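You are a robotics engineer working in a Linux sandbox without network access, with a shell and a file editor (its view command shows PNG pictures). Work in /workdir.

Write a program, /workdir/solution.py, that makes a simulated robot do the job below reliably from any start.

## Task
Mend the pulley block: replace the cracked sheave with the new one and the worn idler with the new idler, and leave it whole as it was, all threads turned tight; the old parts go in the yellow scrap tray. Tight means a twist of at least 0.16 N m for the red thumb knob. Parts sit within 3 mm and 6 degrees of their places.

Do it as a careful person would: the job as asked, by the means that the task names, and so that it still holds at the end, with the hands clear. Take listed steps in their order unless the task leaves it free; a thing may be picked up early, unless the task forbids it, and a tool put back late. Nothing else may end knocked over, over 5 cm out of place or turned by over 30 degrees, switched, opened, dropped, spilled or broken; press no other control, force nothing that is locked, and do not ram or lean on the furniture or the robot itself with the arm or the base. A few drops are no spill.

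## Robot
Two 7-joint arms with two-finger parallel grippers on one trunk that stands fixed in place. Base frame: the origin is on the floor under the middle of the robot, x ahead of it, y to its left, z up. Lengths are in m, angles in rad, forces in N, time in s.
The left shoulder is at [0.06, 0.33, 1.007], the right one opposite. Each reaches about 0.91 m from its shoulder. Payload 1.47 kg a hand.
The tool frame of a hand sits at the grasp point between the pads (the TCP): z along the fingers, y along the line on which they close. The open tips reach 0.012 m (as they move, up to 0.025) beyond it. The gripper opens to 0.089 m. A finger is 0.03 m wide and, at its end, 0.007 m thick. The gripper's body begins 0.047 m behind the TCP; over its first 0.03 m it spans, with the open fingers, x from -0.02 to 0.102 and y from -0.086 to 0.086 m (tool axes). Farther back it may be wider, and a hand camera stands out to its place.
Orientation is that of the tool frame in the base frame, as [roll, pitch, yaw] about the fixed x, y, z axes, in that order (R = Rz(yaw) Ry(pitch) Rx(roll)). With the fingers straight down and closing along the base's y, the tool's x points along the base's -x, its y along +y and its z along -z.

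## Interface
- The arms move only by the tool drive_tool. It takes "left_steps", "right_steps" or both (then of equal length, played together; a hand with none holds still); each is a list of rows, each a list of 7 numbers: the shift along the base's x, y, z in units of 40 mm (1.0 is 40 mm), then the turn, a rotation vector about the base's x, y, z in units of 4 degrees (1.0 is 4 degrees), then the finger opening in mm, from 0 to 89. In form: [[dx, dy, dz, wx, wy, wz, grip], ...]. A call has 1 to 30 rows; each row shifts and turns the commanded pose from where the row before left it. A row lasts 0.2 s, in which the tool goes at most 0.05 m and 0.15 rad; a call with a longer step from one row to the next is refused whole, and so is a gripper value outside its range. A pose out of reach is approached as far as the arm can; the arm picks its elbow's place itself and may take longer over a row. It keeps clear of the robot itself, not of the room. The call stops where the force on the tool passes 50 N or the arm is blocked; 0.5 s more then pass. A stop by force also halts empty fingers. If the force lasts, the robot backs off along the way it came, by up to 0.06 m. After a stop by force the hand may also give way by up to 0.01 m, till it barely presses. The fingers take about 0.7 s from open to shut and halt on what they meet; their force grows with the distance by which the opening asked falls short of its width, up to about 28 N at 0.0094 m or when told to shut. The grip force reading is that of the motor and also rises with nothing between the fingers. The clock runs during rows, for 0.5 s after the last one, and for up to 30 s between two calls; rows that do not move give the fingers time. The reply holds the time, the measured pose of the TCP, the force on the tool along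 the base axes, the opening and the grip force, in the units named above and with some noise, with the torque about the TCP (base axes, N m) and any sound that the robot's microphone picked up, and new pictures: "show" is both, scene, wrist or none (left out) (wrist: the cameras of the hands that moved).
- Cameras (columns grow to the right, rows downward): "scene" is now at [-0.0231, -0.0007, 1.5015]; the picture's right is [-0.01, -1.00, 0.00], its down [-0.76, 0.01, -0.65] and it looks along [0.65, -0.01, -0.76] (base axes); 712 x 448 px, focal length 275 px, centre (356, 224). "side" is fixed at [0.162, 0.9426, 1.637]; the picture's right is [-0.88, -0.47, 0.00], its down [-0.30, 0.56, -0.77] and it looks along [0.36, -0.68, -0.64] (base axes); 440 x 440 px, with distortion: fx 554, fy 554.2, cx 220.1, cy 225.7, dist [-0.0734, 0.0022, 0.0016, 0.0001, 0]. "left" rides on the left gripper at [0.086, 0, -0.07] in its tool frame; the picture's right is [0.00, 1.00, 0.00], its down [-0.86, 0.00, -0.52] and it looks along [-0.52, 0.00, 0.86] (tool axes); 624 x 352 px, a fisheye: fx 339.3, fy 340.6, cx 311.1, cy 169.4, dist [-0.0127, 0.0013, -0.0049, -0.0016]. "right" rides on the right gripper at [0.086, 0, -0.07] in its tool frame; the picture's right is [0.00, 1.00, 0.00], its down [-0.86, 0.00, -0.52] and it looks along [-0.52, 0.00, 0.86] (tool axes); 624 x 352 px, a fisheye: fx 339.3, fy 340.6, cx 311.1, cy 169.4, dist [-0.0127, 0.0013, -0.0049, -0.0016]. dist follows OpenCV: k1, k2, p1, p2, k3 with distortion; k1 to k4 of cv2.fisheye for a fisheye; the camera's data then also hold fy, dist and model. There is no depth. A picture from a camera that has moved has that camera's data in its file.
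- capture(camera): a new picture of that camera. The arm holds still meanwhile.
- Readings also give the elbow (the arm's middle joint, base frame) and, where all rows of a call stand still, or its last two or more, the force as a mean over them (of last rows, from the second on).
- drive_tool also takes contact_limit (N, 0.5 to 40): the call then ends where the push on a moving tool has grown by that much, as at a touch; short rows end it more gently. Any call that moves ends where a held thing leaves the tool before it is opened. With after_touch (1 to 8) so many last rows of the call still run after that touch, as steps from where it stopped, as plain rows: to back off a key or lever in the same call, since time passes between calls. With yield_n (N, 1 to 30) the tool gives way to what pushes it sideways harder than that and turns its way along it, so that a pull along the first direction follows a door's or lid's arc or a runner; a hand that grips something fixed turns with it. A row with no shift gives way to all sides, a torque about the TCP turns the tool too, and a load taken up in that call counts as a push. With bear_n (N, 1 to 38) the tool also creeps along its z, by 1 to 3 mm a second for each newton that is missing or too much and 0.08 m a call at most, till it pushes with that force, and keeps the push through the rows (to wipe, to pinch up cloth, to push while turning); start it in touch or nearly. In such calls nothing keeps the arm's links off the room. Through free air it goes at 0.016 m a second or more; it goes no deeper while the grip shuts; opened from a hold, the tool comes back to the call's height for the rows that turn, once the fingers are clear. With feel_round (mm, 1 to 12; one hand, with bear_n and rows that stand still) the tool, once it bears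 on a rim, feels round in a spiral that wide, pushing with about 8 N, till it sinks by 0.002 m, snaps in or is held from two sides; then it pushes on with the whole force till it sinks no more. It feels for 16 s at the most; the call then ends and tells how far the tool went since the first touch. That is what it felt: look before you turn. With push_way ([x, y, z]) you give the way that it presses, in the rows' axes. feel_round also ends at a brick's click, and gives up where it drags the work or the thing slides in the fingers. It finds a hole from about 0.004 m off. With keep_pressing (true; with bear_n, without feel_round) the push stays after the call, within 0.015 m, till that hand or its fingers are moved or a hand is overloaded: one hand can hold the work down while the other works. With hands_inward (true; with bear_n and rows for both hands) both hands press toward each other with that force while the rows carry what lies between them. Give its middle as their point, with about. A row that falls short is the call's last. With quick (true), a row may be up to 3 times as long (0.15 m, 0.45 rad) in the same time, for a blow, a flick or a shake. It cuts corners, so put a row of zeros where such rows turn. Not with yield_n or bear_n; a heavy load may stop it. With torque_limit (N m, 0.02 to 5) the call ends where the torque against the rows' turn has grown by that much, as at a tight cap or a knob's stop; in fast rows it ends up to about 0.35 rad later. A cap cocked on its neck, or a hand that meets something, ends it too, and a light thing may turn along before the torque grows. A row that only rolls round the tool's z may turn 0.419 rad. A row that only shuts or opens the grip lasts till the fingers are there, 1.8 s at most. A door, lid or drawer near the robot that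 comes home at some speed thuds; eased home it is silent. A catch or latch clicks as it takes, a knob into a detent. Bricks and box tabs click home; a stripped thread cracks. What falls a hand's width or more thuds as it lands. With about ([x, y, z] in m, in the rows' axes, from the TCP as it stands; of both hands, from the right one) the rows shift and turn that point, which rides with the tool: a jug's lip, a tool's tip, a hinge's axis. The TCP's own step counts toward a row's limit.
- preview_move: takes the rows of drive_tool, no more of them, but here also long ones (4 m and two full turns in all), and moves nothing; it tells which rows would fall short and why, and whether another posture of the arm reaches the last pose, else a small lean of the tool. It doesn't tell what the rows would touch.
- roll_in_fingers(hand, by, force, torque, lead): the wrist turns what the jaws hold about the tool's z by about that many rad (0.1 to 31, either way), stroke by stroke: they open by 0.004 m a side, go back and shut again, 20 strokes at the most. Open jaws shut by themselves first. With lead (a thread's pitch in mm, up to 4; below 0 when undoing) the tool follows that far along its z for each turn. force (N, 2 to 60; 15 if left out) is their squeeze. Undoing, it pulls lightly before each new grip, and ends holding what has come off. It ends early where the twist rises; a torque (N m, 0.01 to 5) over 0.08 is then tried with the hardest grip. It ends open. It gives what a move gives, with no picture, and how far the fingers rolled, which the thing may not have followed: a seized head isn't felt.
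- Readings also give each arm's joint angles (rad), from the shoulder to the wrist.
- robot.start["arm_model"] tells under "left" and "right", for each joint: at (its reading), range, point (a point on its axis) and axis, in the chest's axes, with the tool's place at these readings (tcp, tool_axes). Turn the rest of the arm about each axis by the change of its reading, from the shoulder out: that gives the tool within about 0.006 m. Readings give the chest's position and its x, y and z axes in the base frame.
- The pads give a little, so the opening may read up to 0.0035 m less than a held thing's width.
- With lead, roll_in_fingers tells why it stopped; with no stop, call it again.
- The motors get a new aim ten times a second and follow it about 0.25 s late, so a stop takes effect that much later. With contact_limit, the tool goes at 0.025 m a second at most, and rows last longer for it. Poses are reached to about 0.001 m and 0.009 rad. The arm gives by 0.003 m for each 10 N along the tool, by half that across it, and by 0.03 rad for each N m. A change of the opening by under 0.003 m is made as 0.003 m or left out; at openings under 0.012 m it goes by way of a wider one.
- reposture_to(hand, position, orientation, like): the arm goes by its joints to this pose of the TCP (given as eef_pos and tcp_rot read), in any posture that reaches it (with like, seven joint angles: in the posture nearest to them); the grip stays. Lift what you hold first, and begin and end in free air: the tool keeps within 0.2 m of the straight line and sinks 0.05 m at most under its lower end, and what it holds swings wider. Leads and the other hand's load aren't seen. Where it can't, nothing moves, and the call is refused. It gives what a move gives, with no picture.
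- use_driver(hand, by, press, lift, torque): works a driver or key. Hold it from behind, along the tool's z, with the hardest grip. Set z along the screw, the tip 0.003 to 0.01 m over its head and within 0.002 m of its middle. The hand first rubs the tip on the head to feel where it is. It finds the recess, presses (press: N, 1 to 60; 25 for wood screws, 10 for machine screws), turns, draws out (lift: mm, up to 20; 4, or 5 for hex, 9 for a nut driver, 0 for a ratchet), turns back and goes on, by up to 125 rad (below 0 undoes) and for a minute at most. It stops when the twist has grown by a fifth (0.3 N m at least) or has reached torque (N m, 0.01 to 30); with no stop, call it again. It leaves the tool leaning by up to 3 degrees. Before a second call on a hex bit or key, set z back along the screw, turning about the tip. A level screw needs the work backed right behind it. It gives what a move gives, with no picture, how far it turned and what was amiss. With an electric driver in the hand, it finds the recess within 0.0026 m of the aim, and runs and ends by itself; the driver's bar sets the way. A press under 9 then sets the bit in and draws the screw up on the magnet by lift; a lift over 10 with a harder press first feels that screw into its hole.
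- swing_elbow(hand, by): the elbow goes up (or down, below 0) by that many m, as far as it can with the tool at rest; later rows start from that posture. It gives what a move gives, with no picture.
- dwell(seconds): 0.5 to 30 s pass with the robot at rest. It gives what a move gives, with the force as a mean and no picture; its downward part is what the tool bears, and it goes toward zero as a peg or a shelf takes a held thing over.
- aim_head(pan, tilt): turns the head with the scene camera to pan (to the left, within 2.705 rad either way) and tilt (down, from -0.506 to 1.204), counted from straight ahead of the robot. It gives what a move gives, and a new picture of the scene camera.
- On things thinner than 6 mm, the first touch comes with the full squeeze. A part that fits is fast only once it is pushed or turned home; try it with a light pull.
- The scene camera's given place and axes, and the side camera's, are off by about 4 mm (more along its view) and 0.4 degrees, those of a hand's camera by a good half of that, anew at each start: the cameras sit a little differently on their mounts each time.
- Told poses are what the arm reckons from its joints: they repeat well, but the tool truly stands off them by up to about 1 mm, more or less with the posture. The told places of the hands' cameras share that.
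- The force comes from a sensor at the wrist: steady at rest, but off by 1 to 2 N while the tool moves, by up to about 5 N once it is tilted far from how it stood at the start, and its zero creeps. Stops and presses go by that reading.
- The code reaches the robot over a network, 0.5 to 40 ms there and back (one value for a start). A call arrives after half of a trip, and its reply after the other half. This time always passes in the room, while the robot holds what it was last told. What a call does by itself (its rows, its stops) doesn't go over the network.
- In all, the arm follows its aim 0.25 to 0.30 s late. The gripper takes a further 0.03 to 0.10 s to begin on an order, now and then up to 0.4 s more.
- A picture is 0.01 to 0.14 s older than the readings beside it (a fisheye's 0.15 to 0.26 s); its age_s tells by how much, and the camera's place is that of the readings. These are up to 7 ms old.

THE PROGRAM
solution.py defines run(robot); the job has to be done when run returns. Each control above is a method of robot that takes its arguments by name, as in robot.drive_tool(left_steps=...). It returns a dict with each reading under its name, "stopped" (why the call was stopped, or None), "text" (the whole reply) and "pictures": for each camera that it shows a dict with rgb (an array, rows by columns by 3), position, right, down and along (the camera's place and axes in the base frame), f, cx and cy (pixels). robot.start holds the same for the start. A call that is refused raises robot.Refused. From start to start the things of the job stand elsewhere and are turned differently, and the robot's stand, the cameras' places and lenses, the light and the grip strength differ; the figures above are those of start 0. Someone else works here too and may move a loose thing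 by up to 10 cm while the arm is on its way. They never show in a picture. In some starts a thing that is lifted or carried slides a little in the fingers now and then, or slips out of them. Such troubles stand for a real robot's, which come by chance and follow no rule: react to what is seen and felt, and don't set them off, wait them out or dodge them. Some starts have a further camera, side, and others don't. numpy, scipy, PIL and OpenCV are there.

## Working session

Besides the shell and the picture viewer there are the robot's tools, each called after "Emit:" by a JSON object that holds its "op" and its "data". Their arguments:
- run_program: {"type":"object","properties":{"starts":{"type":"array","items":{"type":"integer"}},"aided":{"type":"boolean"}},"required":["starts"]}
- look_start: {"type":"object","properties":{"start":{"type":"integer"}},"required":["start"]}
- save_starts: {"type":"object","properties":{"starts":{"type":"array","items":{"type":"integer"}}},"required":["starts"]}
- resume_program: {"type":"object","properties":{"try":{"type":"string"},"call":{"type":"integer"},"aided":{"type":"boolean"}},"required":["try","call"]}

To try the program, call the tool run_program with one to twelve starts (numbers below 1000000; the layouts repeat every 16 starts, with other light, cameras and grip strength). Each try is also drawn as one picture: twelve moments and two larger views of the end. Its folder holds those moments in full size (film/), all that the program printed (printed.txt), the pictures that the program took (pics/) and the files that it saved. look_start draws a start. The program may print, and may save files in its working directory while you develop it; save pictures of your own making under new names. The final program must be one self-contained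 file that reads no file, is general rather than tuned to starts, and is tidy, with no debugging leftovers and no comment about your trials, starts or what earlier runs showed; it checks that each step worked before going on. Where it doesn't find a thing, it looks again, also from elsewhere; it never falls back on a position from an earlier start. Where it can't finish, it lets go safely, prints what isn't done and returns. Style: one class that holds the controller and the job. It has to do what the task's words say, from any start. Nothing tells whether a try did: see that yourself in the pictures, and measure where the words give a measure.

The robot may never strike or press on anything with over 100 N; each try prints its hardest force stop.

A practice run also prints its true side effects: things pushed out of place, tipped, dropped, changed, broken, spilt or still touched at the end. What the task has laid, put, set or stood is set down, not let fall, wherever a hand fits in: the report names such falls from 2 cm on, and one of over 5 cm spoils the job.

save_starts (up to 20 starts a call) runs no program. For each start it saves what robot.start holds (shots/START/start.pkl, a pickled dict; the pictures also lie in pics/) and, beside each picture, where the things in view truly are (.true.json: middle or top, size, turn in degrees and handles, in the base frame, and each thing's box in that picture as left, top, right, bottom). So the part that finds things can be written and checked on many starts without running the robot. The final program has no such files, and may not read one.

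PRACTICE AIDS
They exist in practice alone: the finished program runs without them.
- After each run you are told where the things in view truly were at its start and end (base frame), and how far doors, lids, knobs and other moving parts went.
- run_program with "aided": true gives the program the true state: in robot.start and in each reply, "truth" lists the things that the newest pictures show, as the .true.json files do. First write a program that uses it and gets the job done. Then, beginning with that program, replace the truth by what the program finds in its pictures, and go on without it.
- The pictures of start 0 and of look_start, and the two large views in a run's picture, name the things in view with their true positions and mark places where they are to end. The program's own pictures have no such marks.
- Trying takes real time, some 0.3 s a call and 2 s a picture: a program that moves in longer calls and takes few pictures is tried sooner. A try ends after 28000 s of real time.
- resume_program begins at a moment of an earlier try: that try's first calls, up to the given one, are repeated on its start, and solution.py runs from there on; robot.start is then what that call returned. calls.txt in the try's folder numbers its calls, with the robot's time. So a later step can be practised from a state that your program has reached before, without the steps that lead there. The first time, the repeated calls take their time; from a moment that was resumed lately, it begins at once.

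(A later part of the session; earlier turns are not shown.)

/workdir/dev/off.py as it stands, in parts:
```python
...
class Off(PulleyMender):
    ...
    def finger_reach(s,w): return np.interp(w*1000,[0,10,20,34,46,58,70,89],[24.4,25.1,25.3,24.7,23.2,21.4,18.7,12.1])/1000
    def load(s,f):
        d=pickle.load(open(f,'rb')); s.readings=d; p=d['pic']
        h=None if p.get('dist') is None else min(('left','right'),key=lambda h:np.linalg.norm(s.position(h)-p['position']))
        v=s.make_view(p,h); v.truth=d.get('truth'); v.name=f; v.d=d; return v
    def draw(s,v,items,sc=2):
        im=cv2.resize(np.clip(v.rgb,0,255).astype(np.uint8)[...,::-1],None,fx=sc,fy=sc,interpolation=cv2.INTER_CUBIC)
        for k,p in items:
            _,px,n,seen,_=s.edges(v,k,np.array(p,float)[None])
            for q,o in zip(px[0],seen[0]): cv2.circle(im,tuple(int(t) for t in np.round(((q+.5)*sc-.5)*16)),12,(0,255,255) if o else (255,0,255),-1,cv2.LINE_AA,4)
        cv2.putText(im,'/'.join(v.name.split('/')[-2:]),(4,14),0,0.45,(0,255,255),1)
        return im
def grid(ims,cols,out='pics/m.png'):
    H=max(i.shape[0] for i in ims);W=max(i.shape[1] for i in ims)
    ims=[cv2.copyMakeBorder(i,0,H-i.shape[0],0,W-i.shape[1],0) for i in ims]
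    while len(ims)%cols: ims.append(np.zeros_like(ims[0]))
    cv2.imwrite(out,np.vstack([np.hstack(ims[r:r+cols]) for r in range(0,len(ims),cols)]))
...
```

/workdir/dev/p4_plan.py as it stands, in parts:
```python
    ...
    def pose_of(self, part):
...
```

Emit:
{"op": "run_program", "data": {"starts": [1,3,6,15], "aided": true}}

```text
start 1: the program ran to its end; ended at 372 s after 253 calls; force stops 0; side effects: none; picture: runs/011_start1/film.png
truly, at the start (base frame, m): new sheave middle [0.549, 0.248, 0.781], turned -125.0 degrees; new idler middle [0.437, 0.234, 0.781], turned 47.0 degrees; cable keeper middle [0.52, 0.07, 0.806], turned -90.0 degrees; cover bar middle [0.52, 0.07, 0.83], turned -90.0 degrees; red thumb knob middle [0.52, 0.117, 0.845], turned -90.0 degrees; red thumb knob middle [0.52, 0.023, 0.845], turned -90.0 degrees; cracked sheave middle [0.52, 0.117, 0.806], turned -90.0 degrees; worn idler middle [0.52, 0.023, 0.806], turned -90.0 degrees; scrap top [0.51, -0.19, 0.776], turned -90.0 degrees; yellow scrap tray middle [0.51, -0.19, 0.784], turned -90.0 degrees; pulley bracket middle [0.52, 0.07, 0.809], turned -90.0 degrees; pulley board middle [0.55, 0.07, 0.766], turned -90.0 degrees
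truly, at the end (base frame, m): brass spacer middle [0.48, 0.29, 0.777], turned -88.0 degrees; new sheave middle [0.549, 0.248, 0.781], turned -125.0 degrees; brass spacer middle [0.58, -0.048, 0.777], turned -76.0 degrees; new idler middle [0.437, 0.234, 0.781], turned 47.0 degrees; cable keeper middle [0.52, 0.07, 0.806], turned -90.0 degrees; cover bar middle [0.634, 0.261, 0.776], turned -91.0 degrees; red thumb knob middle [0.637, 0.121, 0.788], turned 88.0 degrees; red thumb knob middle [0.632, 0.02, 0.782], turned 54.0 degrees; cracked sheave middle [0.52, 0.117, 0.806], turned -90.0 degrees; worn idler middle [0.52, 0.023, 0.806], turned -90.0 degrees; scrap top [0.51, -0.19, 0.776], turned -90.0 degrees; yellow scrap tray middle [0.51, -0.19, 0.784], turned -90.0 degrees
Stopped: the left hand cannot get to [ 0.6 -0.1  0.9]. Not done: knob, knob, bar, spacer, spacer, old sheave, old idler, new sheave, new idler.

start 3: the program ran to its end; ended at 175 s after 119 calls; force stops 0; side effects: none; picture: runs/011_start3/film.png
truly, at the start (base frame, m): new sheave middle [0.721, 0.175, 0.781], turned 103.0 degrees; new idler middle [0.722, 0.067, 0.781], turned 113.0 degrees; cable keeper middle [0.67, -0.08, 0.806], turned -90.0 degrees; cover bar middle [0.67, -0.08, 0.83], turned -90.0 degrees; red thumb knob middle [0.67, -0.033, 0.845], turned -90.0 degrees; red thumb knob middle [0.67, -0.127, 0.845], turned -90.0 degrees; cracked sheave middle [0.67, -0.033, 0.806], turned -90.0 degrees; worn idler middle [0.67, -0.127, 0.806], turned -90.0 degrees; scrap top [0.66, -0.34, 0.776], turned -90.0 degrees; yellow scrap tray middle [0.66, -0.34, 0.784], turned -90.0 degrees; pulley bracket middle [0.67, -0.08, 0.809], turned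 -90.0 degrees; pulley board middle [0.7, -0.08, 0.766], turned -90.0 degrees
truly, at the end (base frame, m): new sheave middle [0.721, 0.175, 0.781], turned 103.0 degrees; new idler middle [0.722, 0.067, 0.781], turned 113.0 degrees; cable keeper middle [0.67, -0.08, 0.806], turned -90.0 degrees; cover bar middle [0.67, -0.08, 0.83], turned -90.0 degrees; red thumb knob middle [0.602, 0.011, 0.79], turned 113.0 degrees; red thumb knob middle [0.67, -0.127, 0.845], turned -90.0 degrees; cracked sheave middle [0.67, -0.033, 0.806], turned -90.0 degrees; worn idler middle [0.67, -0.127, 0.806], turned -90.0 degrees; scrap top [0.66, -0.34, 0.776], turned -90.0 degrees
Stopped: the right hand cannot get to [0.6 0.1 0.9]. Not done: knob, knob, bar, spacer, spacer, old sheave, old idler, new sheave, new idler.

start 6: the program ran to its end; ended at 383 s after 254 calls; force stops 0; side effects: none; picture: runs/011_start6/film.png
truly, at the start (base frame, m): new sheave middle [0.628, 0.481, 0.778], turned 136.0 degrees; new idler middle [0.641, 0.297, 0.781], turned 124.0 degrees; cable keeper middle [0.67, 0.12, 0.806], turned -90.0 degrees; cover bar middle [0.67, 0.12, 0.83], turned -90.0 degrees; red thumb knob middle [0.67, 0.167, 0.845], turned -90.0 degrees; red thumb knob middle [0.67, 0.073, 0.845], turned -90.0 degrees; cracked sheave middle [0.67, 0.167, 0.806], turned -90.0 degrees; worn idler middle [0.67, 0.073, 0.806], turned -90.0 degrees; scrap top [0.66, -0.14, 0.776], turned -90.0 degrees; pulley bracket middle [0.67, 0.12, 0.809], turned -90.0 degrees; yellow scrap tray middle [0.66, -0.14, 0.784], turned -90.0 degrees; pulley board middle [0.7, 0.12, 0.766], turned -90.0 degrees
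truly, at the end (base frame, m): brass spacer middle [0.612, 0.365, 0.777], turned -84.0 degrees; new sheave middle [0.628, 0.481, 0.778], turned 136.0 degrees; brass spacer middle [0.67, 0.073, 0.791], turned -90.0 degrees; brass spacer middle [0.6, -0.017, 0.777], turned -83.0 degrees; new idler middle [0.641, 0.297, 0.781], turned 124.0 degrees; cable keeper middle [0.67, 0.12, 0.806], turned -90.0 degrees; cover bar middle [0.724, 0.42, 0.776], turned 179.0 degrees; red thumb knob middle [0.723, 0.281, 0.782], turned 28.0 degrees; red thumb knob middle [0.698, 0.351, 0.782], turned 54.0 degrees; cracked sheave middle [0.67, 0.167, 0.806], turned -90.0 degrees; worn idler middle [0.656, -0.02, 0.781], turned -120.0 degrees; scrap top [0.66, -0.14, 0.776], turned -90.0 degrees
truly, parts that move: check scale tare button slides from 0 (shut) to 2 (open) mm: -0 at the start, -0 to -0 on the way, -0 at the end
Stopped: the left hand cannot get to [ 0.6 -0.1  0.9]. Not done: knob, knob, bar, spacer, spacer, old sheave, old idler, new sheave, new idler.

start 15: the program ran to its end; ended at 537 s after 389 calls; force stops 0; side effects: none; picture: runs/011_start15/film.png
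truly, at the start (base frame, m): new sheave middle [0.543, 0.244, 0.781], turned 36.0 degrees; new idler middle [0.424, -0.044, 0.781], turned 98.0 degrees; cable keeper middle [0.52, -0.03, 0.806], turned -90.0 degrees; cover bar middle [0.52, -0.03, 0.83], turned -90.0 degrees; red thumb knob middle [0.52, 0.017, 0.845], turned -90.0 degrees; red thumb knob middle [0.52, -0.077, 0.845], turned -90.0 degrees; cracked sheave middle [0.52, 0.017, 0.806], turned -90.0 degrees; worn idler middle [0.52, -0.077, 0.806], turned -90.0 degrees; scrap top [0.51, -0.29, 0.776], turned -90.0 degrees; pulley bracket middle [0.52, -0.03, 0.809], turned -90.0 degrees; yellow scrap tray middle [0.51, -0.29, 0.784], turned -90.0 degrees; pulley board middle [0.55, -0.03, 0.766], turned -90.0 degrees
truly, at the end (base frame, m): brass spacer middle [0.627, 0.02, 0.777], turned -91.0 degrees; new sheave middle [0.543, 0.244, 0.781], turned 36.0 degrees; brass spacer middle [0.535, -0.172, 0.777], turned -122.0 degrees; new idler middle [0.406, -0.123, 0.78], turned 102.0 degrees; cable keeper middle [0.52, -0.03, 0.806], turned -90.0 degrees; cover bar middle [0.636, -0.209, 0.776], turned -89.0 degrees; red thumb knob middle [0.523, 0.128, 0.782], turned 2.0 degrees; red thumb knob middle [0.631, -0.071, 0.782], turned 12.0 degrees; cracked sheave middle [0.52, 0.017, 0.806], turned -91.0 degrees; worn idler middle [0.507, -0.259, 0.785], turned -67.0 degrees; scrap top [0.51, -0.29, 0.776], turned -90.0 degrees; yellow scrap tray middle [0.51, -0.29, 0.784], turned -90.0 degrees
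Stopped: the old sheave cannot be gripped. Not done: knob, knob, bar, spacer, spacer, old sheave, new sheave, new idler.
```

```bash
cd /workdir; grep -v '^    #' runs/011_start1/log.txt | cut -c1-230 | head -90; tail -12 runs/011_start1/log.txt | cut -c1-260
```

```text
  survey t0
  > survey ['plate at [529.9  70.2 767.3] rpy[ 0.   0.  -0.1]', 'tray at [ 514.7 -194.5  767.3] rpy[0. 0. 0.] ERR [ 4.7 -4.5 -4.7] tyaw 0.0 tilt 0', 'new sheave at [552.2 247.  767.3] rpy[0. 0. 0.] ERR [ 3.2 -1.  -4.7] tyaw -35.0 
  calibrate left t5
  meet_block left  t9
  > meet_block plate at [520.8  70.6 772. ] rpy[ 0.   0.  -0.2] ERR [0.8 0.6 0. ] tyaw 0.0 tilt 0
  > calibrate ('plate at [519.9  69.3 772. ] rpy[0.  0.  0.1] ERR [-0.1 -0.7  0. ] tyaw 0.0 tilt 0', array([ -2.1,   1. ,  -2.7,  -1.1,   8. ,  -3.8, -10.2,   1.7,  -1.4,  -6.3]))
  calibrate right t30
  > calibrate ('plate at [518.9  70.5 772. ] rpy[ 0.   0.  -0.1] ERR [-1.1  0.5  0. ] tyaw 0.0 tilt 0', array([  1.1,   2.3,   2.1,   0.8,   5.6,   0.6, -10.8,   1.9,  -1.6,   6.8]))
== transfer knob board t51
  unscrew knob t51
  > follow_plate plate at [521.3  69.3 772. ] rpy[0.  0.  0.2] ERR [ 1.3 -0.7  0. ] tyaw 0.0 tilt 0 score 0.47
  > holds_on_thread True
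  > holds_on_thread True
  > holds_on_thread True
  > holds_on_thread True
  > holds_on_thread True
  > holds_on_thread True
  > holds_on_thread True
  > holds_on_thread False
  lift_off left knob t162
  park knob t164
  > parking_spot [111.9  50.6] turn -0 yaw 270
  > locate new sheave None
  > locate new idler None
  release loose t171
  > set_down True
== transfer knob board t173
  unscrew knob t173
  > follow_plate plate at [521.3  69.5 772. ] rpy[0. 0. 0.] ERR [ 1.3 -0.5  0. ] tyaw 0.0 tilt 0 score 0.70
  > holds_on_thread True
  > holds_on_thread True
  > holds_on_thread True
  > holds_on_thread True
  > holds_on_thread True
  > holds_on_thread True
  > holds_on_thread True
  > holds_on_thread False
  lift_off left knob t277
  park knob t278
  > parking_spot [111.8 -49.6] turn -0 yaw 270
  > locate knob None
  > locate new sheave None
  > locate new idler None
  release loose t286
  > set_down True
== transfer bar board t288
  pick bar board t288
  > plan_pick left lean 0.0 yaw 270 cost 0.53 direct True
  > locate knob at [633.6 120.2 772. ] rpy[   0.     0.  2339.3] ERR [0.6 0.2 0. ] tyaw 144.0 tilt 0 score 0.88
  > locate knob at [633.6  18.4 772. ] rpy[   0.     0.  2340.6] ERR [ 1.6 -1.6  0. ] tyaw 144.0 tilt 0 score 0.75
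  > locate new sheave None
  > locate new idler None
  > follow_plate plate at [520.1  68.7 772. ] rpy[0.  0.  0.1] ERR [ 0.1 -1.3  0. ] tyaw 0.0 tilt 0 score 0.79
  > close_in True
  > measure_held bar at [520.5  68.3 826. ] rpy[0.  0.  0.1] ERR [-0.5 -0.7  0. ] tyaw 0.0 tilt 0 moved 0.4 score 0.62 off [-0.4  0.1 26.9]
  lift_off left bar t294
  park bar t296
  > parking_spot [113.2 191.2] turn -0 yaw 269
  !! park Slipped()
  recover bar t298
  search bar left t299
  > locate bar at [600.2 199.7 772. ] rpy[0.  0.  0.7] ERR [-0.8 -1.3  0. ] tyaw 1.0 tilt 0 score 0.96
  pick bar board t302
  > plan_pick left lean 0.0 yaw 271 cost 0.62 direct True
  > locate knob None
  > locate knob at [632.4  14.  772. ] rpy[   0.     0.  2338.1] ERR [ 0.4 -6.   0. ] tyaw 144.0 tilt 0 score 0.57
  > locate new sheave at [548.6 246.4 772. ] rpy[0. 0. 0.] ERR [-0.4 -1.6  0. ] tyaw -35.0 tilt 0 score 0.92
  > locate new idler at [434.9 232.3 772. ] rpy[0. 0. 0.] ERR [-2.1 -1.7  0. ] tyaw 137.0 tilt 0 score 0.89
  > locate bar at [600.6 199.4 772. ] rpy[0.  0.  0.7] ERR [-0.4 -1.6  0. ] tyaw 1.0 tilt 0 score 0.96
  > locate bar at [600.8 199.7 772. ] rpy[0.  0.  0.8] ERR [-0.2 -1.3  0. ] tyaw 1.0 tilt 0 score 0.93
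  > close_in True
  > measure_held bar at [601.3 200.  772. ] rpy[0. 0. 1.] ERR [ 0.3 -1.   0. ] tyaw 1.0 tilt 0 moved 0.3 score 0.91 off [ 0.4  0.1 26.8]
  lift_off left bar t315
  park bar t317
  > parking_spot [113.2 191.2] turn -0 yaw 270
  > locate knob None
  > locate knob None
  > locate new sheave at [548.2 246.1 772. ] rpy[0. 0. 0.] ERR [-0.8 -1.9  0. ] tyaw -35.0 tilt 0 score 0.88
  > locate new idler at [434.2 231.4 772. ] rpy[0. 0. 0.] ERR [-2.8 -2.6  0. ] tyaw 137.0 tilt 0 score 0.85
  release loose t324
  > set_down True
  > follow_plate plate at [519.3  69.1 772. ] rpy[ 0.   0.  -0.2] ERR [-0.7 -0.9  0. ] tyaw 0.0 tilt 0 score 0.95
== transfer spacer board t330
  pick spacer board t330
  > plan_pick left lean 0.0 yaw 120 cost 0.80 direct True
  > locate knob None
  > locate knob None
  > locate new sheave None
  > locate new idler at [435.6 234.6 772. ] rpy[0. 0. 0.] ERR [-1.4  0.6  0. ] tyaw 137.0 tilt 0 score 0.87
  > follow_plate plate at [519.9  68.6 772. ] rpy[0.  0.  0.1] ERR [-0.1 -1.4  0. ] tyaw 0.0 tilt 0 score 0.95
  lift_off left spacer t364
  park spacer t364
  > parking_spot [  82.9 -139.9] turn -0 yaw 120
    #248 t365 l n3 d[ 18.6 -20.9  -0.3] w-0 g0 -> [581.4 -48.6 897.3] F [-0.5  0.5  0.2] Tz -0.01 W18.4 j7 0.10 left hand out of reach, approached as far as the arm can: row 1 (row 1: joint 1 at its end (1 is at the should
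    #249 t366 l n3 d[ 18.6 -20.9  -0.3] w-0 g0 -> [581.4 -48.6 897.3] F [-0.3  0.4  0.2] Tz -0.01 W18.4 j7 0.10 left hand out of reach, approached as far as the arm can: row 1 (row 1: joint 1 at its end (1 is at the should
    #250 t367 l n3 d[ 18.6 -20.9  -0.3] w-0 g0 -> [581.4 -48.6 897.3] F [-0.4  0.3  0.3] Tz 0.0 W18.4 j7 0.10 left hand out of reach, approached as far as the arm can: row 1 (row 1: joint 1 at its end (1 is at the should
    #251 t367 l n3 d[ 18.6 -20.9  -0.3] w-0 g0 -> [581.4 -48.6 897.3] F [-0.3  0.4  0.1] Tz -0.01 W18.4 j7 0.10 left hand out of reach, approached as far as the arm can: row 1 (row 1: joint 1 at its end (1 is at the should
  !! park Unfinished('the left hand cannot get to [ 0.6 -0.1  0.9]')
  release loose t367
    #252 t368 l n1 d[0. 0. 0.] w0 g31 -> [581.4 -48.6 897.3] F [-0.4  0.4  0.4] Tz -0.01 W30.8 j7 0.10 heard: thud
    #253 t372 l n17 d[-291.1  508.6  149.7] w-0 g31 -> [ 289.7  460.2 1047.7] F [-0.4  0.3  0.5] Tz 0.0 W30.8 j7 -0.29 
END t 372.3
```

```bash
cd /workdir
sed -n '/== transfer knob board t51/,+22p' runs/011_start1/log.txt | cut -c1-200; grep -B3 -A8 'park Slipped' runs/011_start1/log.txt | cut -c1-260; tail -3 runs/011_start1/calls.txt | cut -c1-600; python - <<'E'
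import pickle,glob,numpy as np
np.set_printoptions(precision=2,suppress=True,linewidth=200)
for r,h in ((1,'left'),(3,'right')):
  for f in sorted(glob.glob(f'/workdir/runs/011_start{r}/snap*'))[::2]:
    d=pickle.load(open(f,'rb')); print(f[-8:-4],np.array(d[h+'_eef_pos']),np.array(d[h+'_joint angles']),np.array(d[h+'_elbow']))
E
```

```text
== transfer knob board t51
  unscrew knob t51
    #42 t55 r n16 d[-229.9 -528.4  150.6] w0 g89 -> [ 290.3 -459.2 1046.2] F [-0.3 -0.4  0.4] Tz 0.01 W88.8 j7 0.81 
    #43 t58 l n9 d[0. 0. 0.] w-210 g47 -> [ 290.6  460.1 1046.9] F [0.  0.1 0.2] Tz -0.01 W46.8 j7 -2.40 
    #44 t61 l n14 d[ 228.4 -342.6 -149.9] w-77 g47 -> [519.4 117.8 896.9] F [0.1 0.4 0.2] Tz 0.0 W46.8 j7 -2.20 
    #45 look left over_knob
  > follow_plate plate at [521.3  69.3 772. ] rpy[0.  0.  0.2] ERR [ 1.3 -0.7  0. ] tyaw 0.0 tilt 0 score 0.47
    #46 t62 l n2 d[ 1.4 -0.5 -9.7] w5 g47 -> [520.5 117.6 888.1] F [0.3 0.  0.1] Tz 0.0 W46.8 j7 -2.10 
    #47 t64 l n5 d[  0.   0. -23.] w0 g47 con=4.0 -> [521.  117.5 864.8] F [0.3 0.2 0.4] Tz 0.0 W46.8 j7 -2.07 
    #48 t65 l n2 d[0. 0. 0.] w-36 g47 -> [521.5 117.9 864.5] F [0.1 0.2 0.1] Tz -0.01 W46.8 j7 -2.63 
    #49 t66 l n2 d[-0.7 -2.5 -1.3] w0 g47 -> [520.3 115.  863.4] F [0.1 0.1 0.3] Tz 0.0 W46.8 j7 -2.62 
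    #50 t67 l n2 d[ 0.5  0.4 -0.2] w-0 g47 -> [520.5 115.9 863.2] F [0.1 0.3 0.1] Tz 0.01 W46.8 j7 -2.62 
    #51 t68 l n2 d[ 0.3 -0.5  0. ] w-0 g47 -> [521.7 114.8 863.5] F [0.1 0.1 0.1] Tz -0.01 W46.8 j7 -2.63 
    #52 t69 l n1 d[0. 0. 0.] w0 g0 -> [521.9 116.2 863.5] F [2.3 1.6 0.2] Tz -0.03 W32.8 j7 -2.63 
    #53 t72 l n13 d[-0.7 -0.7  1. ] w288 g0 -> [519.8 114.9 864.5] F [-2.1  1.9  0.8] Tz -0.03 W32.8 j7 2.28 
    #54 t73 l n3 d[0.  0.  3.5] w0 g0 -> [519.8 114.9 864.6] F [ 1.3 -0.7 -8.3] Tz 0.01 W32.8 j7 2.28 
  > holds_on_thread True
    #55 t75 l n1 d[0. 0. 0.] w0 g47 -> [519.9 114.9 864.7] F [-0.1  0.4  0. ] Tz -0.01 W46.8 j7 2.28 
    #56 t78 l n13 d[0. 0. 0.] w-288 g47 -> [520.6 114.2 868.2] F [0.  0.2 0.1] Tz 0.0 W46.8 j7 -2.32 
    #57 t79 l n2 d[ 0.2  1.2 -4. ] w0 g47 -> [520.8 115.7 863.7] F [-0.1  0.2  0.3] Tz -0.01 W46.8 j7 -2.31 
    #58 t80 l n2 d[-0.  -0.3  0.5] w-0 g47 -> [520.7 115.5 864.6] F [0.2 0.1 0.2] Tz -0.01 W46.8 j7 -2.31 
    #59 t81 l n2 d[ 0.1 -0.1 -0.4] w-0 g47 -> [520.4 115.3 863.7] F [0.1 0.2 0.2] Tz 0.0 W46.8 j7 -2.31 
    #60 t82 l n1 d[0. 0. 0.] w0 g0 -> [521.  116.2 864. ] F [-0.1  3.3  1.1] Tz -0.01 W32.8 j7 -2.31 
  park bar t296
  > parking_spot [113.2 191.2] turn -0 yaw 269
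    #195 t298 l n9 d[112.6 191.4   1. ] w-0 g0 -> [624.4 244.7 896.9] F [-0.1  0.5  0.3] Tz 0.01 W0.0 j7 2.17 stopped in row 6 (left hand): the held thing left the tool; the commanded pose is now the measured one
  !! park Slipped()
  recover bar t298
    #196 t299 l n1 d[0. 0. 0.] w0 g89 -> [624.4 244.8 897.2] F [-0.2  0.6  0.4] Tz -0.01 W88.8 j7 2.17 
  search bar left t299
    #197 t301 l n5 d[0. 0. 0.] w-114 g89 -> [624.1 245.  896.8] F [-0.6  0.8  0.5] Tz -0.01 W88.8 j7 0.31 
    #198 t302 l n5 d[ 0.4 -0.8 40.2] w-0 g89 -> [625.1 243.8 937.4] F [-0.3  0.4  0.3] Tz -0.01 W88.8 j7 0.29 
    #199 look left search
  > locate bar at [600.2 199.7 772. ] rpy[0.  0.  0.7] ERR [-0.8 -1.3  0. ] tyaw 1.0 tilt 0 score 0.96
  pick bar board t302
251 367.4 s drive_tool
252 368.4 s drive_tool
253 372.3 s drive_tool
0003 [0.29 0.46 1.05] [ 0.74 -1.17 -0.68  2.38 -0.63  1.78 -2.86] [-0.1   0.53  1.16]
0013 [0.52 0.12 0.88] [ 1.41  0.44 -1.08  2.    0.46  0.99 -1.62] [0.13 0.19 1.26]
0020 [0.52 0.02 0.88] [ 1.6   0.92 -1.36  1.75  0.94  1.3   0.88] [0.1  0.09 1.18]
0027 [0.29 0.46 1.05] [ 1.82  0.91 -2.63  2.41  0.4   1.57  1.09] [0.04 0.13 1.22]
0034 [0.29 0.46 1.05] [ 1.82  0.91 -2.63  2.41  0.4   1.57  1.09] [0.04 0.13 1.22]
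0041 [0.29 0.46 1.05] [ 1.82  0.91 -2.63  2.41  0.4   1.57  1.09] [0.04 0.13 1.22]
0109 [0.63 0.12 0.9 ] [ 2.82 -0.76 -2.19  1.48 -0.64  1.24  2.29] [0.29 0.36 1.2 ]
0181 [0.63 0.02 0.9 ] [ 3.07 -0.92 -2.17  1.22 -0.74  1.35  2.42] [0.31 0.3  1.16]
0192 [0.52 0.07 0.85] [ 2.66 -0.71 -1.96  1.91 -0.76  1.07  2.59] [0.27 0.38 1.22]
0202 [0.6 0.2 0.9] [ 2.44 -0.7  -1.96  1.76 -0.7   1.18  2.27] [0.25 0.43 1.22]
0208 [0.6 0.2 0.8] [ 2.51 -0.83 -2.1   1.83 -0.85  1.    2.36] [0.28 0.43 1.18]
0219 [0.52 0.07 0.9 ] [ 2.54 -0.91 -1.67  1.84 -0.94  1.33  0.71] [0.28 0.42 1.18]
0225 [0.52 0.12 0.84] [ 2.4  -1.06 -1.66  1.97 -1.12  1.31  0.1 ] [0.29 0.47 1.15]
0236 [0.52 0.02 0.9 ] [ 2.7  -1.   -1.67  1.73 -1.02  1.4   0.16] [0.31 0.39 1.16]
0003 [ 0.29 -0.46  1.05] [ 0.87 -1.26 -0.7   2.36 -0.69  1.87 -2.77] [-0.09 -0.55  1.14]
0013 [ 0.67 -0.04  0.88] [ 3.06 -1.2  -1.85  0.98 -1.11  1.55 -1.19] [ 0.34 -0.3   1.1 ]
0020 [ 0.67 -0.13  0.88] [ 2.74 -1.26 -1.64  1.25 -1.26  1.6   1.41] [ 0.34 -0.39  1.09]
0027 [ 0.29 -0.46  1.05] [ 1.19 -1.51 -0.67  2.32 -0.82  2.13  2.39] [-0.02 -0.61  1.07]
0034 [ 0.29 -0.46  1.05] [ 1.19 -1.51 -0.67  2.32 -0.82  2.13  2.39] [-0.02 -0.61  1.07]
0041 [ 0.29 -0.46  1.05] [ 1.19 -1.51 -0.67  2.32 -0.82  2.13  2.39] [-0.02 -0.61  1.07]
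```

```bash
cd /workdir; sed -n '/== transfer old idler/,$p' runs/011_start15/log.txt | grep -v 'locate' | cut -c1-210 | head -60; grep -c Slipped runs/011_start*/log.txt; grep -h -B1 -A1 '!! .*Slipped' runs/011_start{3,6,15}/log.txt | cut -c1-200;  grep -h 'calibrate (\|meet_block p' runs/011_start{3,6,15}/log.txt | cut -c1-200
```

```text
== transfer old idler tray t345
  pick old idler tray t345
  > plan_pick right lean 0.0 yaw -120 cost 0.55 direct True
    #235 t348 r n8 d[-16.5  95.5  -0.4] w30 g59 -> [519.8 -75.7 897.8] F [ 0.1  0.  -0.2] Tz -0.01 W59.2 j7 -0.94 
    #236 look right pick
  > follow_plate plate at [519.9 -29.2 772.8] rpy[ 0.   0.  -0.7] ERR [-0.1  0.8  0.8] tyaw 0.0 tilt 0 score 0.95
    #237 t350 r n4 d[ -0.5  -0.5 -50.8] w0 g59 -> [519.3 -76.6 846.7] F [ 0.   0.3 -0.2] Tz 0.0 W59.2 j7 -0.99 
    #238 t351 r n6 d[  0.    0.  -23.7] w0 g59 con=4.0 -> [519.2 -76.4 822.1] F [-0.1  0.2 -0.4] Tz 0.0 W59.2 j7 -1.02 
    #239 t353 r n1 d[0. 0. 0.] w0 g0 -> [519.8 -76.6 822.9] F [-0.1  0.1  0. ] Tz 0.0 W45.9 j7 -1.03 
  > close_in True
    #240 look right pick
  > measure_held old idler at [519.1 -78.  797.8] rpy[0.  0.  0.2] ERR [ 0.1 -1.   0.8] tyaw 1.0 tilt 0 moved 1.6 score 0.47 off [-1.6  0.1 25.1]
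  lift_off right old idler t353
    #241 t356 r n11 d[ 0.  0. 53.] w0 g0 con=6.0 -> [519.4 -76.5 875.2] F [-0.3  0.4 -0.8] Tz 0.0 W45.9 j7 -0.97 
    #242 t356 r n1 d[ 0.   0.  22.6] w-0 g0 -> [519.1 -76.5 897.7] F [ 0.  -0.1 -0.9] Tz -0.01 W45.9 j7 -0.95 
  scrap old idler t356
    #243 t359 r n8 d[ -13.9 -183.8    0.1] w10 g0 -> [ 504.8 -260.1  898.3] F [ 0.1  0.3 -0.9] Tz 0.0 W45.6 j7 -1.33 
    #244 look right scrap
  > follow_tray (True, 'tray at [ 507.6 -290.8  772.8] rpy[ 0.   0.  -0.6] ERR [-2.4 -0.8  0.8] tyaw 0.0 tilt 0')
    #245 t360 r n3 d[ 3.6  1.8 -0.5] w0 g0 -> [ 508.9 -259.   897.7] F [-0.1  0.2 -0.7] Tz 0.0 W45.6 j7 -1.34 
    #246 t361 r n4 d[ -0.5   0.7 -65.8] w-0 g0 -> [ 508.5 -257.4  831.3] F [ 0.   0.1 -0.9] Tz 0.01 W45.6 j7 -1.45 
    #247 t363 r n4 d[  0.   0. -18.] w0 g0 con=3.0 -> [ 508.3 -257.7  813.5] F [ 0.2  0.7 -0.3] Tz -0.01 W45.6 j7 -1.49 
    #248 t364 r n9 d[  0.   0. -18.] w0 g0 con=3.0 -> [ 508.  -258.   813.4] F [ 0.   0.  -0.3] Tz 0.0 W45.6 j7 -1.49 stopped in row 2 (right hand): the force on the tool changed by as much as was asked; the co
  > set_down False
    #249 t365 r n4 d[ 0.   0.  84.4] w0 g0 -> [ 508.2 -258.2  897.7] F [ 0.2  0.2 -1. ] Tz 0.0 W45.6 j7 -1.31 
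    #250 look right scrap
  > follow_tray (True, 'tray at [ 507.  -290.8  772.8] rpy[ 0.   0.  -0.6] ERR [-3.  -0.8  0.8] tyaw 0.0 tilt 0')
    #251 t366 r n3 d[-0.5 -0.1  0.1] w-0 g0 -> [ 508.3 -258.1  898.3] F [ 0.   0.1 -1.1] Tz 0.0 W45.6 j7 -1.30 
    #252 t368 r n4 d[ -0.6  -0.2 -66.4] w0 g0 -> [ 507.  -257.9  831.8] F [-0.1  0.2 -0.7] Tz 0.0 W45.6 j7 -1.43 
    #253 t369 r n4 d[  0.   0. -18.] w0 g0 con=3.0 -> [ 507.  -258.2  813.7] F [ 0.1  0.4 -0.2] Tz -0.01 W45.6 j7 -1.48 
    #254 t370 r n9 d[  0.   0. -18.] w0 g0 con=3.0 -> [ 507.  -258.4  813.6] F [-0.3 -0.1  0. ] Tz 0.01 W45.6 j7 -1.48 stopped in row 2 (right hand): the force on the tool changed by as much as was asked; the c
  > set_down False
    #255 t371 r n4 d[ 0.   0.  84.2] w-0 g0 -> [ 507.  -258.3  898.2] F [ 0.1 -0.1 -0.7] Tz 0.0 W45.6 j7 -1.28 
    #256 look right scrap
  > follow_tray (True, 'tray at [ 507.7 -292.3  772.8] rpy[ 0.   0.  -1.8] ERR [-2.3 -2.3  0.8] tyaw 0.0 tilt 0')
    #257 t372 r n3 d[ 2.2 -1.5 -0.4] w-0 g0 -> [ 509.3 -259.2  897.3] F [ 0.   0.2 -0.8] Tz 0.0 W45.6 j7 -1.29 
    #258 t374 r n4 d[ -0.1  -0.6 -65.4] w0 g0 -> [ 509.  -260.3  831.8] F [-0.1  0.2 -0.9] Tz 0.01 W45.6 j7 -1.44 
    #259 t375 r n4 d[  0.   0. -18.] w0 g0 con=3.0 -> [ 509.3 -259.7  814.1] F [ 0.2  0.3 -0.8] Tz 0.0 W45.6 j7 -1.47 
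    #260 t376 r n9 d[  0.   0. -18.] w0 g0 con=3.0 -> [ 509.1 -259.6  813.7] F [ 0.   0.3 -0.4] Tz 0.01 W45.6 j7 -1.47 stopped in row 2 (right hand): the force on the tool changed by as much as was asked; the c
  > set_down False
    #261 t378 r n4 d[ 0.   0.  84.1] w-0 g0 -> [ 509.2 -259.4  897.9] F [ 0.   0.2 -0.8] Tz 0.0 W45.6 j7 -1.28 
    #262 look right scrap
  > follow_tray (True, 'tray at [ 507.3 -290.3  772.8] rpy[ 0.   0.  -0.6] ERR [-2.7 -0.3  0.8] tyaw 0.0 tilt 0')
    #263 t379 r n3 d[-1.2  1.6 -0.1] w-0 g0 -> [ 508.2 -258.6  897.6] F [-0.1  0.1 -0.8] Tz 0.0 W45.6 j7 -1.26 
    #264 t380 r n4 d[ -0.2   0.8 -65.7] w0 g0 -> [ 507.7 -258.2  832. ] F [ 0.   0.1 -1.1] Tz 0.01 W45.6 j7 -1.42 
    #265 t381 r n4 d[  0.   0. -18.] w0 g0 con=3.0 -> [ 508.2 -257.8  813.8] F [ 0.1  0.  -0.8] Tz 0.01 W45.6 j7 -1.46 
    #266 t382 r n9 d[  0.   0. -18.] w0 g0 con=3.0 -> [ 508.  -257.8  813.8] F [-0.2  0.2 -0.1] Tz 0.0 W45.6 j7 -1.46 stopped in row 2 (right hand): the force on the tool changed by as much as was asked; the co
  > set_down False
    #267 t384 r n4 d[ 0.  0. 84.] w-0 g0 -> [ 507.7 -257.7  897.7] F [ 0.   0.2 -1. ] Tz 0.01 W45.6 j7 -1.25 
    #268 look right scrap
  > follow_tray (True, 'tray at [ 507.1 -290.6  772.8] rpy[ 0.   0.  -0.5] ERR [-2.9 -0.6  0.8] tyaw 0.0 tilt 0')
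    #269 t385 r n3 d[ 0.2 -0.4  0.1] w-0 g0 -> [ 507.9 -258.2  898.2] F [-0.1  0.2 -0.9] Tz 0.01 W45.6 j7 -1.24 
    #270 t386 r n4 d[  0.    0.1 -66.3] w-0 g0 -> [ 508.1 -257.5  831.5] F [ 0.   0.3 -0.8] Tz 0.01 W45.6 j7 -1.40 
    #271 t388 r n4 d[  0.   0. -18.] w0 g0 con=3.0 -> [ 508.4 -258.7  814. ] F [ 0.3 -0.3  0.4] Tz 0.01 W45.6 j7 -1.44 
    #272 t389 r n9 d[  0.   0. -18.] w0 g0 con=3.0 -> [ 508.2 -258.5  813.9] F [-0.1  0.   0.3] Tz 0.02 W45.6 j7 -1.44 stopped in row 2 (right hand): the force on the tool changed by as much as was asked; the c
  > set_down False
    #273 t390 r n4 d[ 0.   0.  83.9] w0 g0 -> [ 508.7 -257.8  898.3] F [ 0.3  0.1 -0.8] Tz 0.01 W45.6 j7 -1.22 
    #274 look right scrap
  > follow_tray (True, 'tray at [ 507.7 -290.7  772.8] rpy[ 0.  0. -1.] ERR [-2.3 -0.7  0.8] tyaw 0.0 tilt 0')
  pick old idler tray t390
runs/011_start1/log.txt:1
runs/011_start15/log.txt:5
runs/011_start3/log.txt:0
runs/011_start6/log.txt:0
    #289 t406 r n1 d[0. 0. 0.] w0 g0 -> [418.7 -45.6 928.7] F [ 0.2  0.3 -0.2] Tz 0.01 W0.0 j7 -0.28 
  !! close_in Slipped()
  !! pick Slipped()
  recover old idler t406
--
    #303 t422 r n10 d[ 113.8 -246.7    0.3] w0 g0 -> [ 494.  -196.7  897.6] F [ 0.2 -0.2 -0.1] Tz 0.0 W0.0 j7 -2.22 heard: thud | stopped in row 5 (right hand): the held thing left the tool; the comma
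  !! scrap Slipped()
  recover old idler t422
--
    #332 t460 r n1 d[ 0.   0.  22.4] w0 g0 -> [518.8  14.8 884.8] F [-0.1  0.3 -0.1] Tz 0.0 W0.0 j7 -0.13 stopped in row 1 (right hand): the held thing left the tool; the commanded pose is now the mea
  !! lift_off Slipped()
  !! pick Slipped()
  recover old sheave t460
  > meet_block plate at [672.2 -82.1 772.2] rpy[ 0.  0. -0.] ERR [ 2.2 -2.1  0.2] tyaw 0.0 tilt 0
  > calibrate ('plate at [669.7 -80.3 772.2] rpy[ 0.   0.  -0.8] ERR [-0.3 -0.3  0.2] tyaw 0.0 tilt 0', array([  2.2,   0.8,   0.4,   5.5,   7.9,  13.7, -18. ,   3.3,  -1. ,  13.2]))
  > calibrate ('plate at [670.1 -80.1 772.2] rpy[0.  0.  0.8] ERR [ 0.1 -0.1  0.2] tyaw 0.0 tilt 0', array([ -2.4,   2.3,   4. ,  -0. ,   6.2, -11.3, -17.6,  -0.9,  -0.1,   7.2]))
  > meet_block plate at [670.3 121.  772.2] rpy[ 0.   0.  -0.1] ERR [0.3 1.  0.2] tyaw 0.0 tilt 0
  > calibrate ('plate at [669.7 119.9 772.2] rpy[0.  0.  0.2] ERR [-0.3 -0.1  0.2] tyaw 0.0 tilt 0', array([-0.5,  0.4, -1.4, -4.1,  8.8, -4.7, -9.8,  2.3, -0.9,  0.7]))
  > calibrate ('plate at [670.5 120.5 772.2] rpy[ 0.   0.  -0.7] ERR [0.5 0.5 0.2] tyaw 0.0 tilt 0', array([  0.2,  -1.8,   1. ,  -2.1, -13. ,  12.8,  -8.4,  -1.6,  -0.1,  13.8]))
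  > meet_block plate at [520.  -30.9 772.8] rpy[ 0.   0.  -0.1] ERR [ 0.  -0.9  0.8] tyaw 0.0 tilt 0
  > calibrate ('plate at [519.4 -29.5 772.8] rpy[ 0.   0.  -0.5] ERR [-0.6  0.5  0.8] tyaw 0.0 tilt 0', array([  2. ,   0.9,   3.9,   6.1,   8.9,   7.6, -15.3,   4.2,  -0.2,  17.7]))
  > calibrate ('plate at [520.1 -30.3 772.8] rpy[ 0.  0. -0.] ERR [ 0.1 -0.3  0.8] tyaw 0.0 tilt 0', array([  1. ,   2.4,  -7.7,   2.1,   8.1,  -1. , -12.2,   2.7,  -0.6,  -1.3]))
```

```bash
cd /workdir; python - <<'E'
s=open('dev/off.py').read()
s=s.replace("s.readings=d; p=d['pic']","s.readings=d; p=d['pic']\n        if 'png' in d: p['rgb']=cv2.imdecode(d['png'],1)\n        if state and 'state' in d: vars(s).update(d['state'])").replace("def load(s,f):","def load(s,f,state=True):")
open('dev/off.py','w').write(s)
E
cat > dev/see.py <<'E'
# see.py run cols scale call... : snapshots with the program's beliefs drawn
from off import *
import sys
m=Off(); ims=[]
for c in sys.argv[4:]:
    run,c=c.split(':') if ':' in c else (sys.argv[1],c)
    v=m.load(f'runs/{run}/snap_{int(c):04d}.pkl'); items=[]
    if m.held: items=[(m.held.part.kind,m.pose_of(m.held.part))]
    ims.append(m.draw(v,items,float(sys.argv[3])))
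    if m.held and v.truth:
        print(c,[(t['name'],t['centre'],t['tilt'],t['foot_top_z']) for t in v.truth if np.linalg.norm(np.array(t.get('centre',0))-items[0][1][:3])<0.025],items[0][1][:3]*1e3)
grid(ims,int(sys.argv[2]))
E
ls runs/011_start15 | grep snap | tail -42 | tr '\n' ' ' | sed 's/snap_0//g; s/.pkl//g'; python dev/see.py 011_start15 3 1 240 244 274 286 287 300; sed -n '/pick old idler tray t390/,$p' runs/011_start15/log.txt | grep -v 'locate [kns]' | cut -c1-170 | head -75
```

```text
268 274 276 278 280 282 284 286 292 295 297 301 307 309 311 315 318 326 330 337 339 341 344 346 348 351 353 355 358 360 362 364 367 369 371 374 376 378 381 383 385 388 240 [('worn idler', [0.519, -0.077, 0.806], 0, [0.797, 0.815])] [519.87 -76.51 797.8 ]
244 [('worn idler', [0.505, -0.261, 0.87], 0, [0.86, 0.879])] [ 504.25 -261.68  873.21]
274 [('worn idler', [0.509, -0.258, 0.87], 1, [0.86, 0.879])] [ 508.22 -259.25  873.2 ]
286 [] [418.65 -45.19 903.2 ]
  pick old idler tray t390
  > plan_pick right lean 0.0 yaw -110 cost 0.45 direct True
    #275 t391 r n3 d[-0.5 -1.5 -0.5] w0 g59 -> [ 507.9 -259.6  897.1] F [ 0.1  0.2 -0.3] Tz 0.01 W59.2 j7 -1.23 heard: thud
    #276 look right pick
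  > locate old idler None
  search old idler right t391
    #277 t395 r n9 d[ 12.1 228.7  40.7] w-30 g59 -> [519.7 -30.5 937.7] F [-0.2  0.1 -0.3] Tz 0.01 W59.2 j7 -0.48 
    #278 look right search
  > locate old idler at [422.6 -42.4 772.8] rpy[0. 0. 0.] ERR [-86.4 216.6  -3.2] tyaw 22.0 tilt 0 score 0.82
  > plan_pick right lean 0.0 yaw -140 cost 0.56 direct True
    #279 t396 r n3 d[ -1.1  -1.2 -39.9] w-0 g59 -> [518.8 -32.6 898.6] F [ 0.   0.2 -0.3] Tz 0.01 W59.5 j7 -0.51 
    #280 look right pick
  > locate old idler None
  search old idler right t396
    #281 t398 r n6 d[-96.2  -9.8  39.2] w0 g59 -> [422.8 -42.2 937.4] F [ 0.2  0.3 -0.3] Tz 0.01 W59.5 j7 -0.29 
    #282 look right search
  > locate old idler at [423.9 -43.7 772.8] rpy[0. 0. 0.] ERR [-85.1 215.3  -3.2] tyaw 22.0 tilt 0 score 0.88
  > plan_pick right lean 0.0 yaw -140 cost 0.48 direct True
    #283 t400 r n3 d[ -1.3  -1.1 -39.6] w0 g59 -> [421.  -43.8 898.1] F [-0.1  0.2 -0.2] Tz 0.01 W59.2 j7 -0.33 
    #284 look right pick
  > locate old idler at [423.9 -44.  772.8] rpy[0. 0. 0.] ERR [-85.1 215.   -3.2] tyaw 22.0 tilt 0 score 0.88
    #285 t402 r n3 d[-1.3 -1.1 30.1] w-0 g59 -> [419.7 -44.1 928.3] F [-0.1  0.1 -0.5] Tz 0.01 W59.2 j7 -0.27 
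    #286 look right approach
  > locate old idler at [424.1 -43.9 772.8] rpy[0. 0. 0.] ERR [-84.9 215.1  -3.2] tyaw 22.0 tilt 0 score 0.87
    #287 t403 r n2 d[-1.  -1.1 24.1] w0 g59 -> [418.5 -45.7 952.5] F [ 0.   0.2 -0.3] Tz 0.01 W59.5 j7 -0.28 
    #288 t405 r n7 d[  0.    0.  -24.1] w0 g59 con=4.0 -> [418.7 -45.5 928.8] F [ 0.   0.4 -0.2] Tz 0.01 W59.2 j7 -0.28 
    #289 t406 r n1 d[0. 0. 0.] w0 g0 -> [418.7 -45.6 928.7] F [ 0.2  0.3 -0.2] Tz 0.01 W0.0 j7 -0.28 
  !! close_in Slipped()
  !! pick Slipped()
  recover old idler t406
    #290 t407 r n1 d[0. 0. 0.] w0 g89 -> [418.7 -45.5 928.7] F [ 0.2  0.4 -0.3] Tz 0.01 W88.3 j7 -0.28 
  search old idler right t407
    #291 t408 r n3 d[-1.3 -1.2  9.1] w0 g89 -> [417.3 -46.4 937.5] F [ 0.1  0.3 -0.4] Tz 0.0 W88.7 j7 -0.29 
    #292 look right search
  > locate old idler at [423.6 -43.6 772.8] rpy[  0.    0.  -20.1] ERR [-85.4 215.4  -3.2] tyaw 22.0 tilt 0 score 0.89
  pick old idler tray t408
  > plan_pick right lean 0.0 yaw -20 cost 1.09 direct True
    #293 t410 r n6 d[0. 0. 0.] w118 g59 -> [417.6 -46.  937.5] F [-0.4  0.2 -0.5] Tz 0.0 W58.9 j7 -2.15 
    #294 t412 r n5 d[  6.    2.4 -39.7] w1 g59 -> [423.1 -43.6 897.8] F [-0.1  0.2 -0.2] Tz 0.01 W58.9 j7 -1.94 
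    #295 look right pick
  > locate old idler at [423.2 -44.2 772.8] rpy[  0.    0.  -20.1] ERR [-85.8 214.8  -3.2] tyaw 22.0 tilt 0 score 0.86
    #296 t415 r n5 d[  0.1  -0.6 -69.8] w1 g59 -> [423.5 -44.2 828.3] F [ 0.   0.2 -0.3] Tz 0.01 W58.3 j7 -1.80 
    #297 look right approach
  > locate old idler at [424.1 -44.6 772.8] rpy[  0.    0.  -20.1] ERR [-84.9 214.4  -3.2] tyaw 22.0 tilt 0 score 0.88
    #298 t416 r n2 d[ 0.6 -0.4 -6.3] w-0 g59 -> [423.8 -45.  821.6] F [ 0.   0.3 -0.1] Tz 0.01 W58.3 j7 -1.77 
    #299 t417 r n6 d[  0.    0.  -23.6] w0 g59 con=4.0 -> [424.1 -45.1 798. ] F [ 0.1  0.4 -0.8] Tz 0.01 W58.9 j7 -1.67 
    #300 t419 r n1 d[0. 0. 0.] w0 g0 -> [424.1 -45.2 798.6] F [ 0.   0.1 -0.3] Tz 0.0 W45.9 j7 -1.67 
  > close_in True
    #301 look right pick
  > measure_held old idler at [424.5 -44.9 772.8] rpy[  0.    0.  -20.1] ERR [-84.5 214.1  -3.2] tyaw 22.0 tilt 0 moved 0.6 score 0.81 off [-0.2  0.4 25.8]
  lift_off right old idler t419
    #302 t420 r n4 d[ 0.   0.  99.2] w0 g0 -> [424.5 -44.9 897.5] F [ 0.1  0.1 -0.8] Tz 0.0 W45.9 j7 -1.87 
  scrap old idler t420
    #303 t422 r n10 d[ 113.8 -246.7    0.3] w0 g0 -> [ 494.  -196.7  897.6] F [ 0.2 -0.2 -0.1] Tz 0.0 W0.0 j7 -2.22 heard: thud | stopped in row 5 (right hand): the held 
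  !! scrap Slipped()
  recover old idler t422
    #304 t423 r n1 d[0. 0. 0.] w0 g89 -> [ 494.2 -197.   897.6] F [-0.1  0.2 -0.2] Tz 0.0 W88.7 j7 -2.22 
  search old idler right t423
    #305 t425 r n6 d[0. 0. 0.] w-120 g89 -> [ 494.5 -197.4  898. ] F [ 0.2 -0.2 -0.1] Tz 0.01 W88.7 j7 -0.33 
    #306 t426 r n3 d[-0.3  0.9 39.8] w0 g89 -> [ 493.7 -195.4  937.5] F [ 0.   0.1 -0.2] Tz 0.01 W88.7 j7 -0.46 
    #307 look right search
  > locate old idler at [ 507.2 -260.7  772.8] rpy[0. 0. 0.] ERR [-1.8 -1.7 -3.2] tyaw 22.0 tilt 0 score 0.71
  pick old idler tray t426
  > plan_pick right lean 0.0 yaw -110 cost 0.48 direct True
    #308 t428 r n7 d[ 13.5 -65.3 -39.7] w29 g59 -> [ 507.1 -260.9  897.8] F [ 0.   0.1 -0.2] Tz 0.01 W58.9 j7 -1.00 
    #309 look right pick
  > locate old idler at [ 508.  -260.2  772.8] rpy[0. 0. 0.] ERR [-1.  -1.2 -3.2] tyaw 22.0 tilt 0 score 0.69
    #310 t432 r n5 d[  0.9   0.7 -69.8] w0 g59 -> [ 508.4 -260.7  828.1] F [ 0.   0.1 -0.2] Tz 0.01 W58.9 j7 -0.80 
    #311 look right approach
  > locate old idler at [ 508.5 -259.5  777.2] rpy[ 0.1 -1.3  0. ] ERR [-0.5 -0.5  1.2] tyaw 22.0 tilt 0 score 0.75
    #312 t434 r n2 d[-0.1  1.2 -1.7] w-0 g59 -> [ 508.3 -258.9  826. ] F [ 0.   0.1 -0.2] Tz 0.01 W58.9 j7 -0.79 
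    #313 t435 r n6 d[  0.    0.  -23.6] w0 g59 con=4.0 -> [ 507.7 -258.9  802.4] F [-0.1  0.1 -0.2] Tz 0.01 W58.9 j7 -0.74 
    #314 t437 r n1 d[0. 0. 0.] w0 g0 -> [ 507.7 -259.   802.6] F [ 0.   0.2 -0.1] Tz 0.01 W45.0 j7 -0.74 
  > close_in True
    #315 look right pickTraceback (most recent call last):
  File "/workdir/dev/see.py", line 7, in <module>
    v=m.load(f'runs/{run}/snap_{int(c):04d}.pkl'); items=[]
  File "/workdir/dev/off.py", line 13, in load
    d=pickle.load(open(f,'rb')); s.readings=d; p=d['pic']
                  ~~~~^^^^^^^^
FileNotFoundError: [Errno 2] No such file or directory: 'runs/011_start15/snap_0287.pkl'
```

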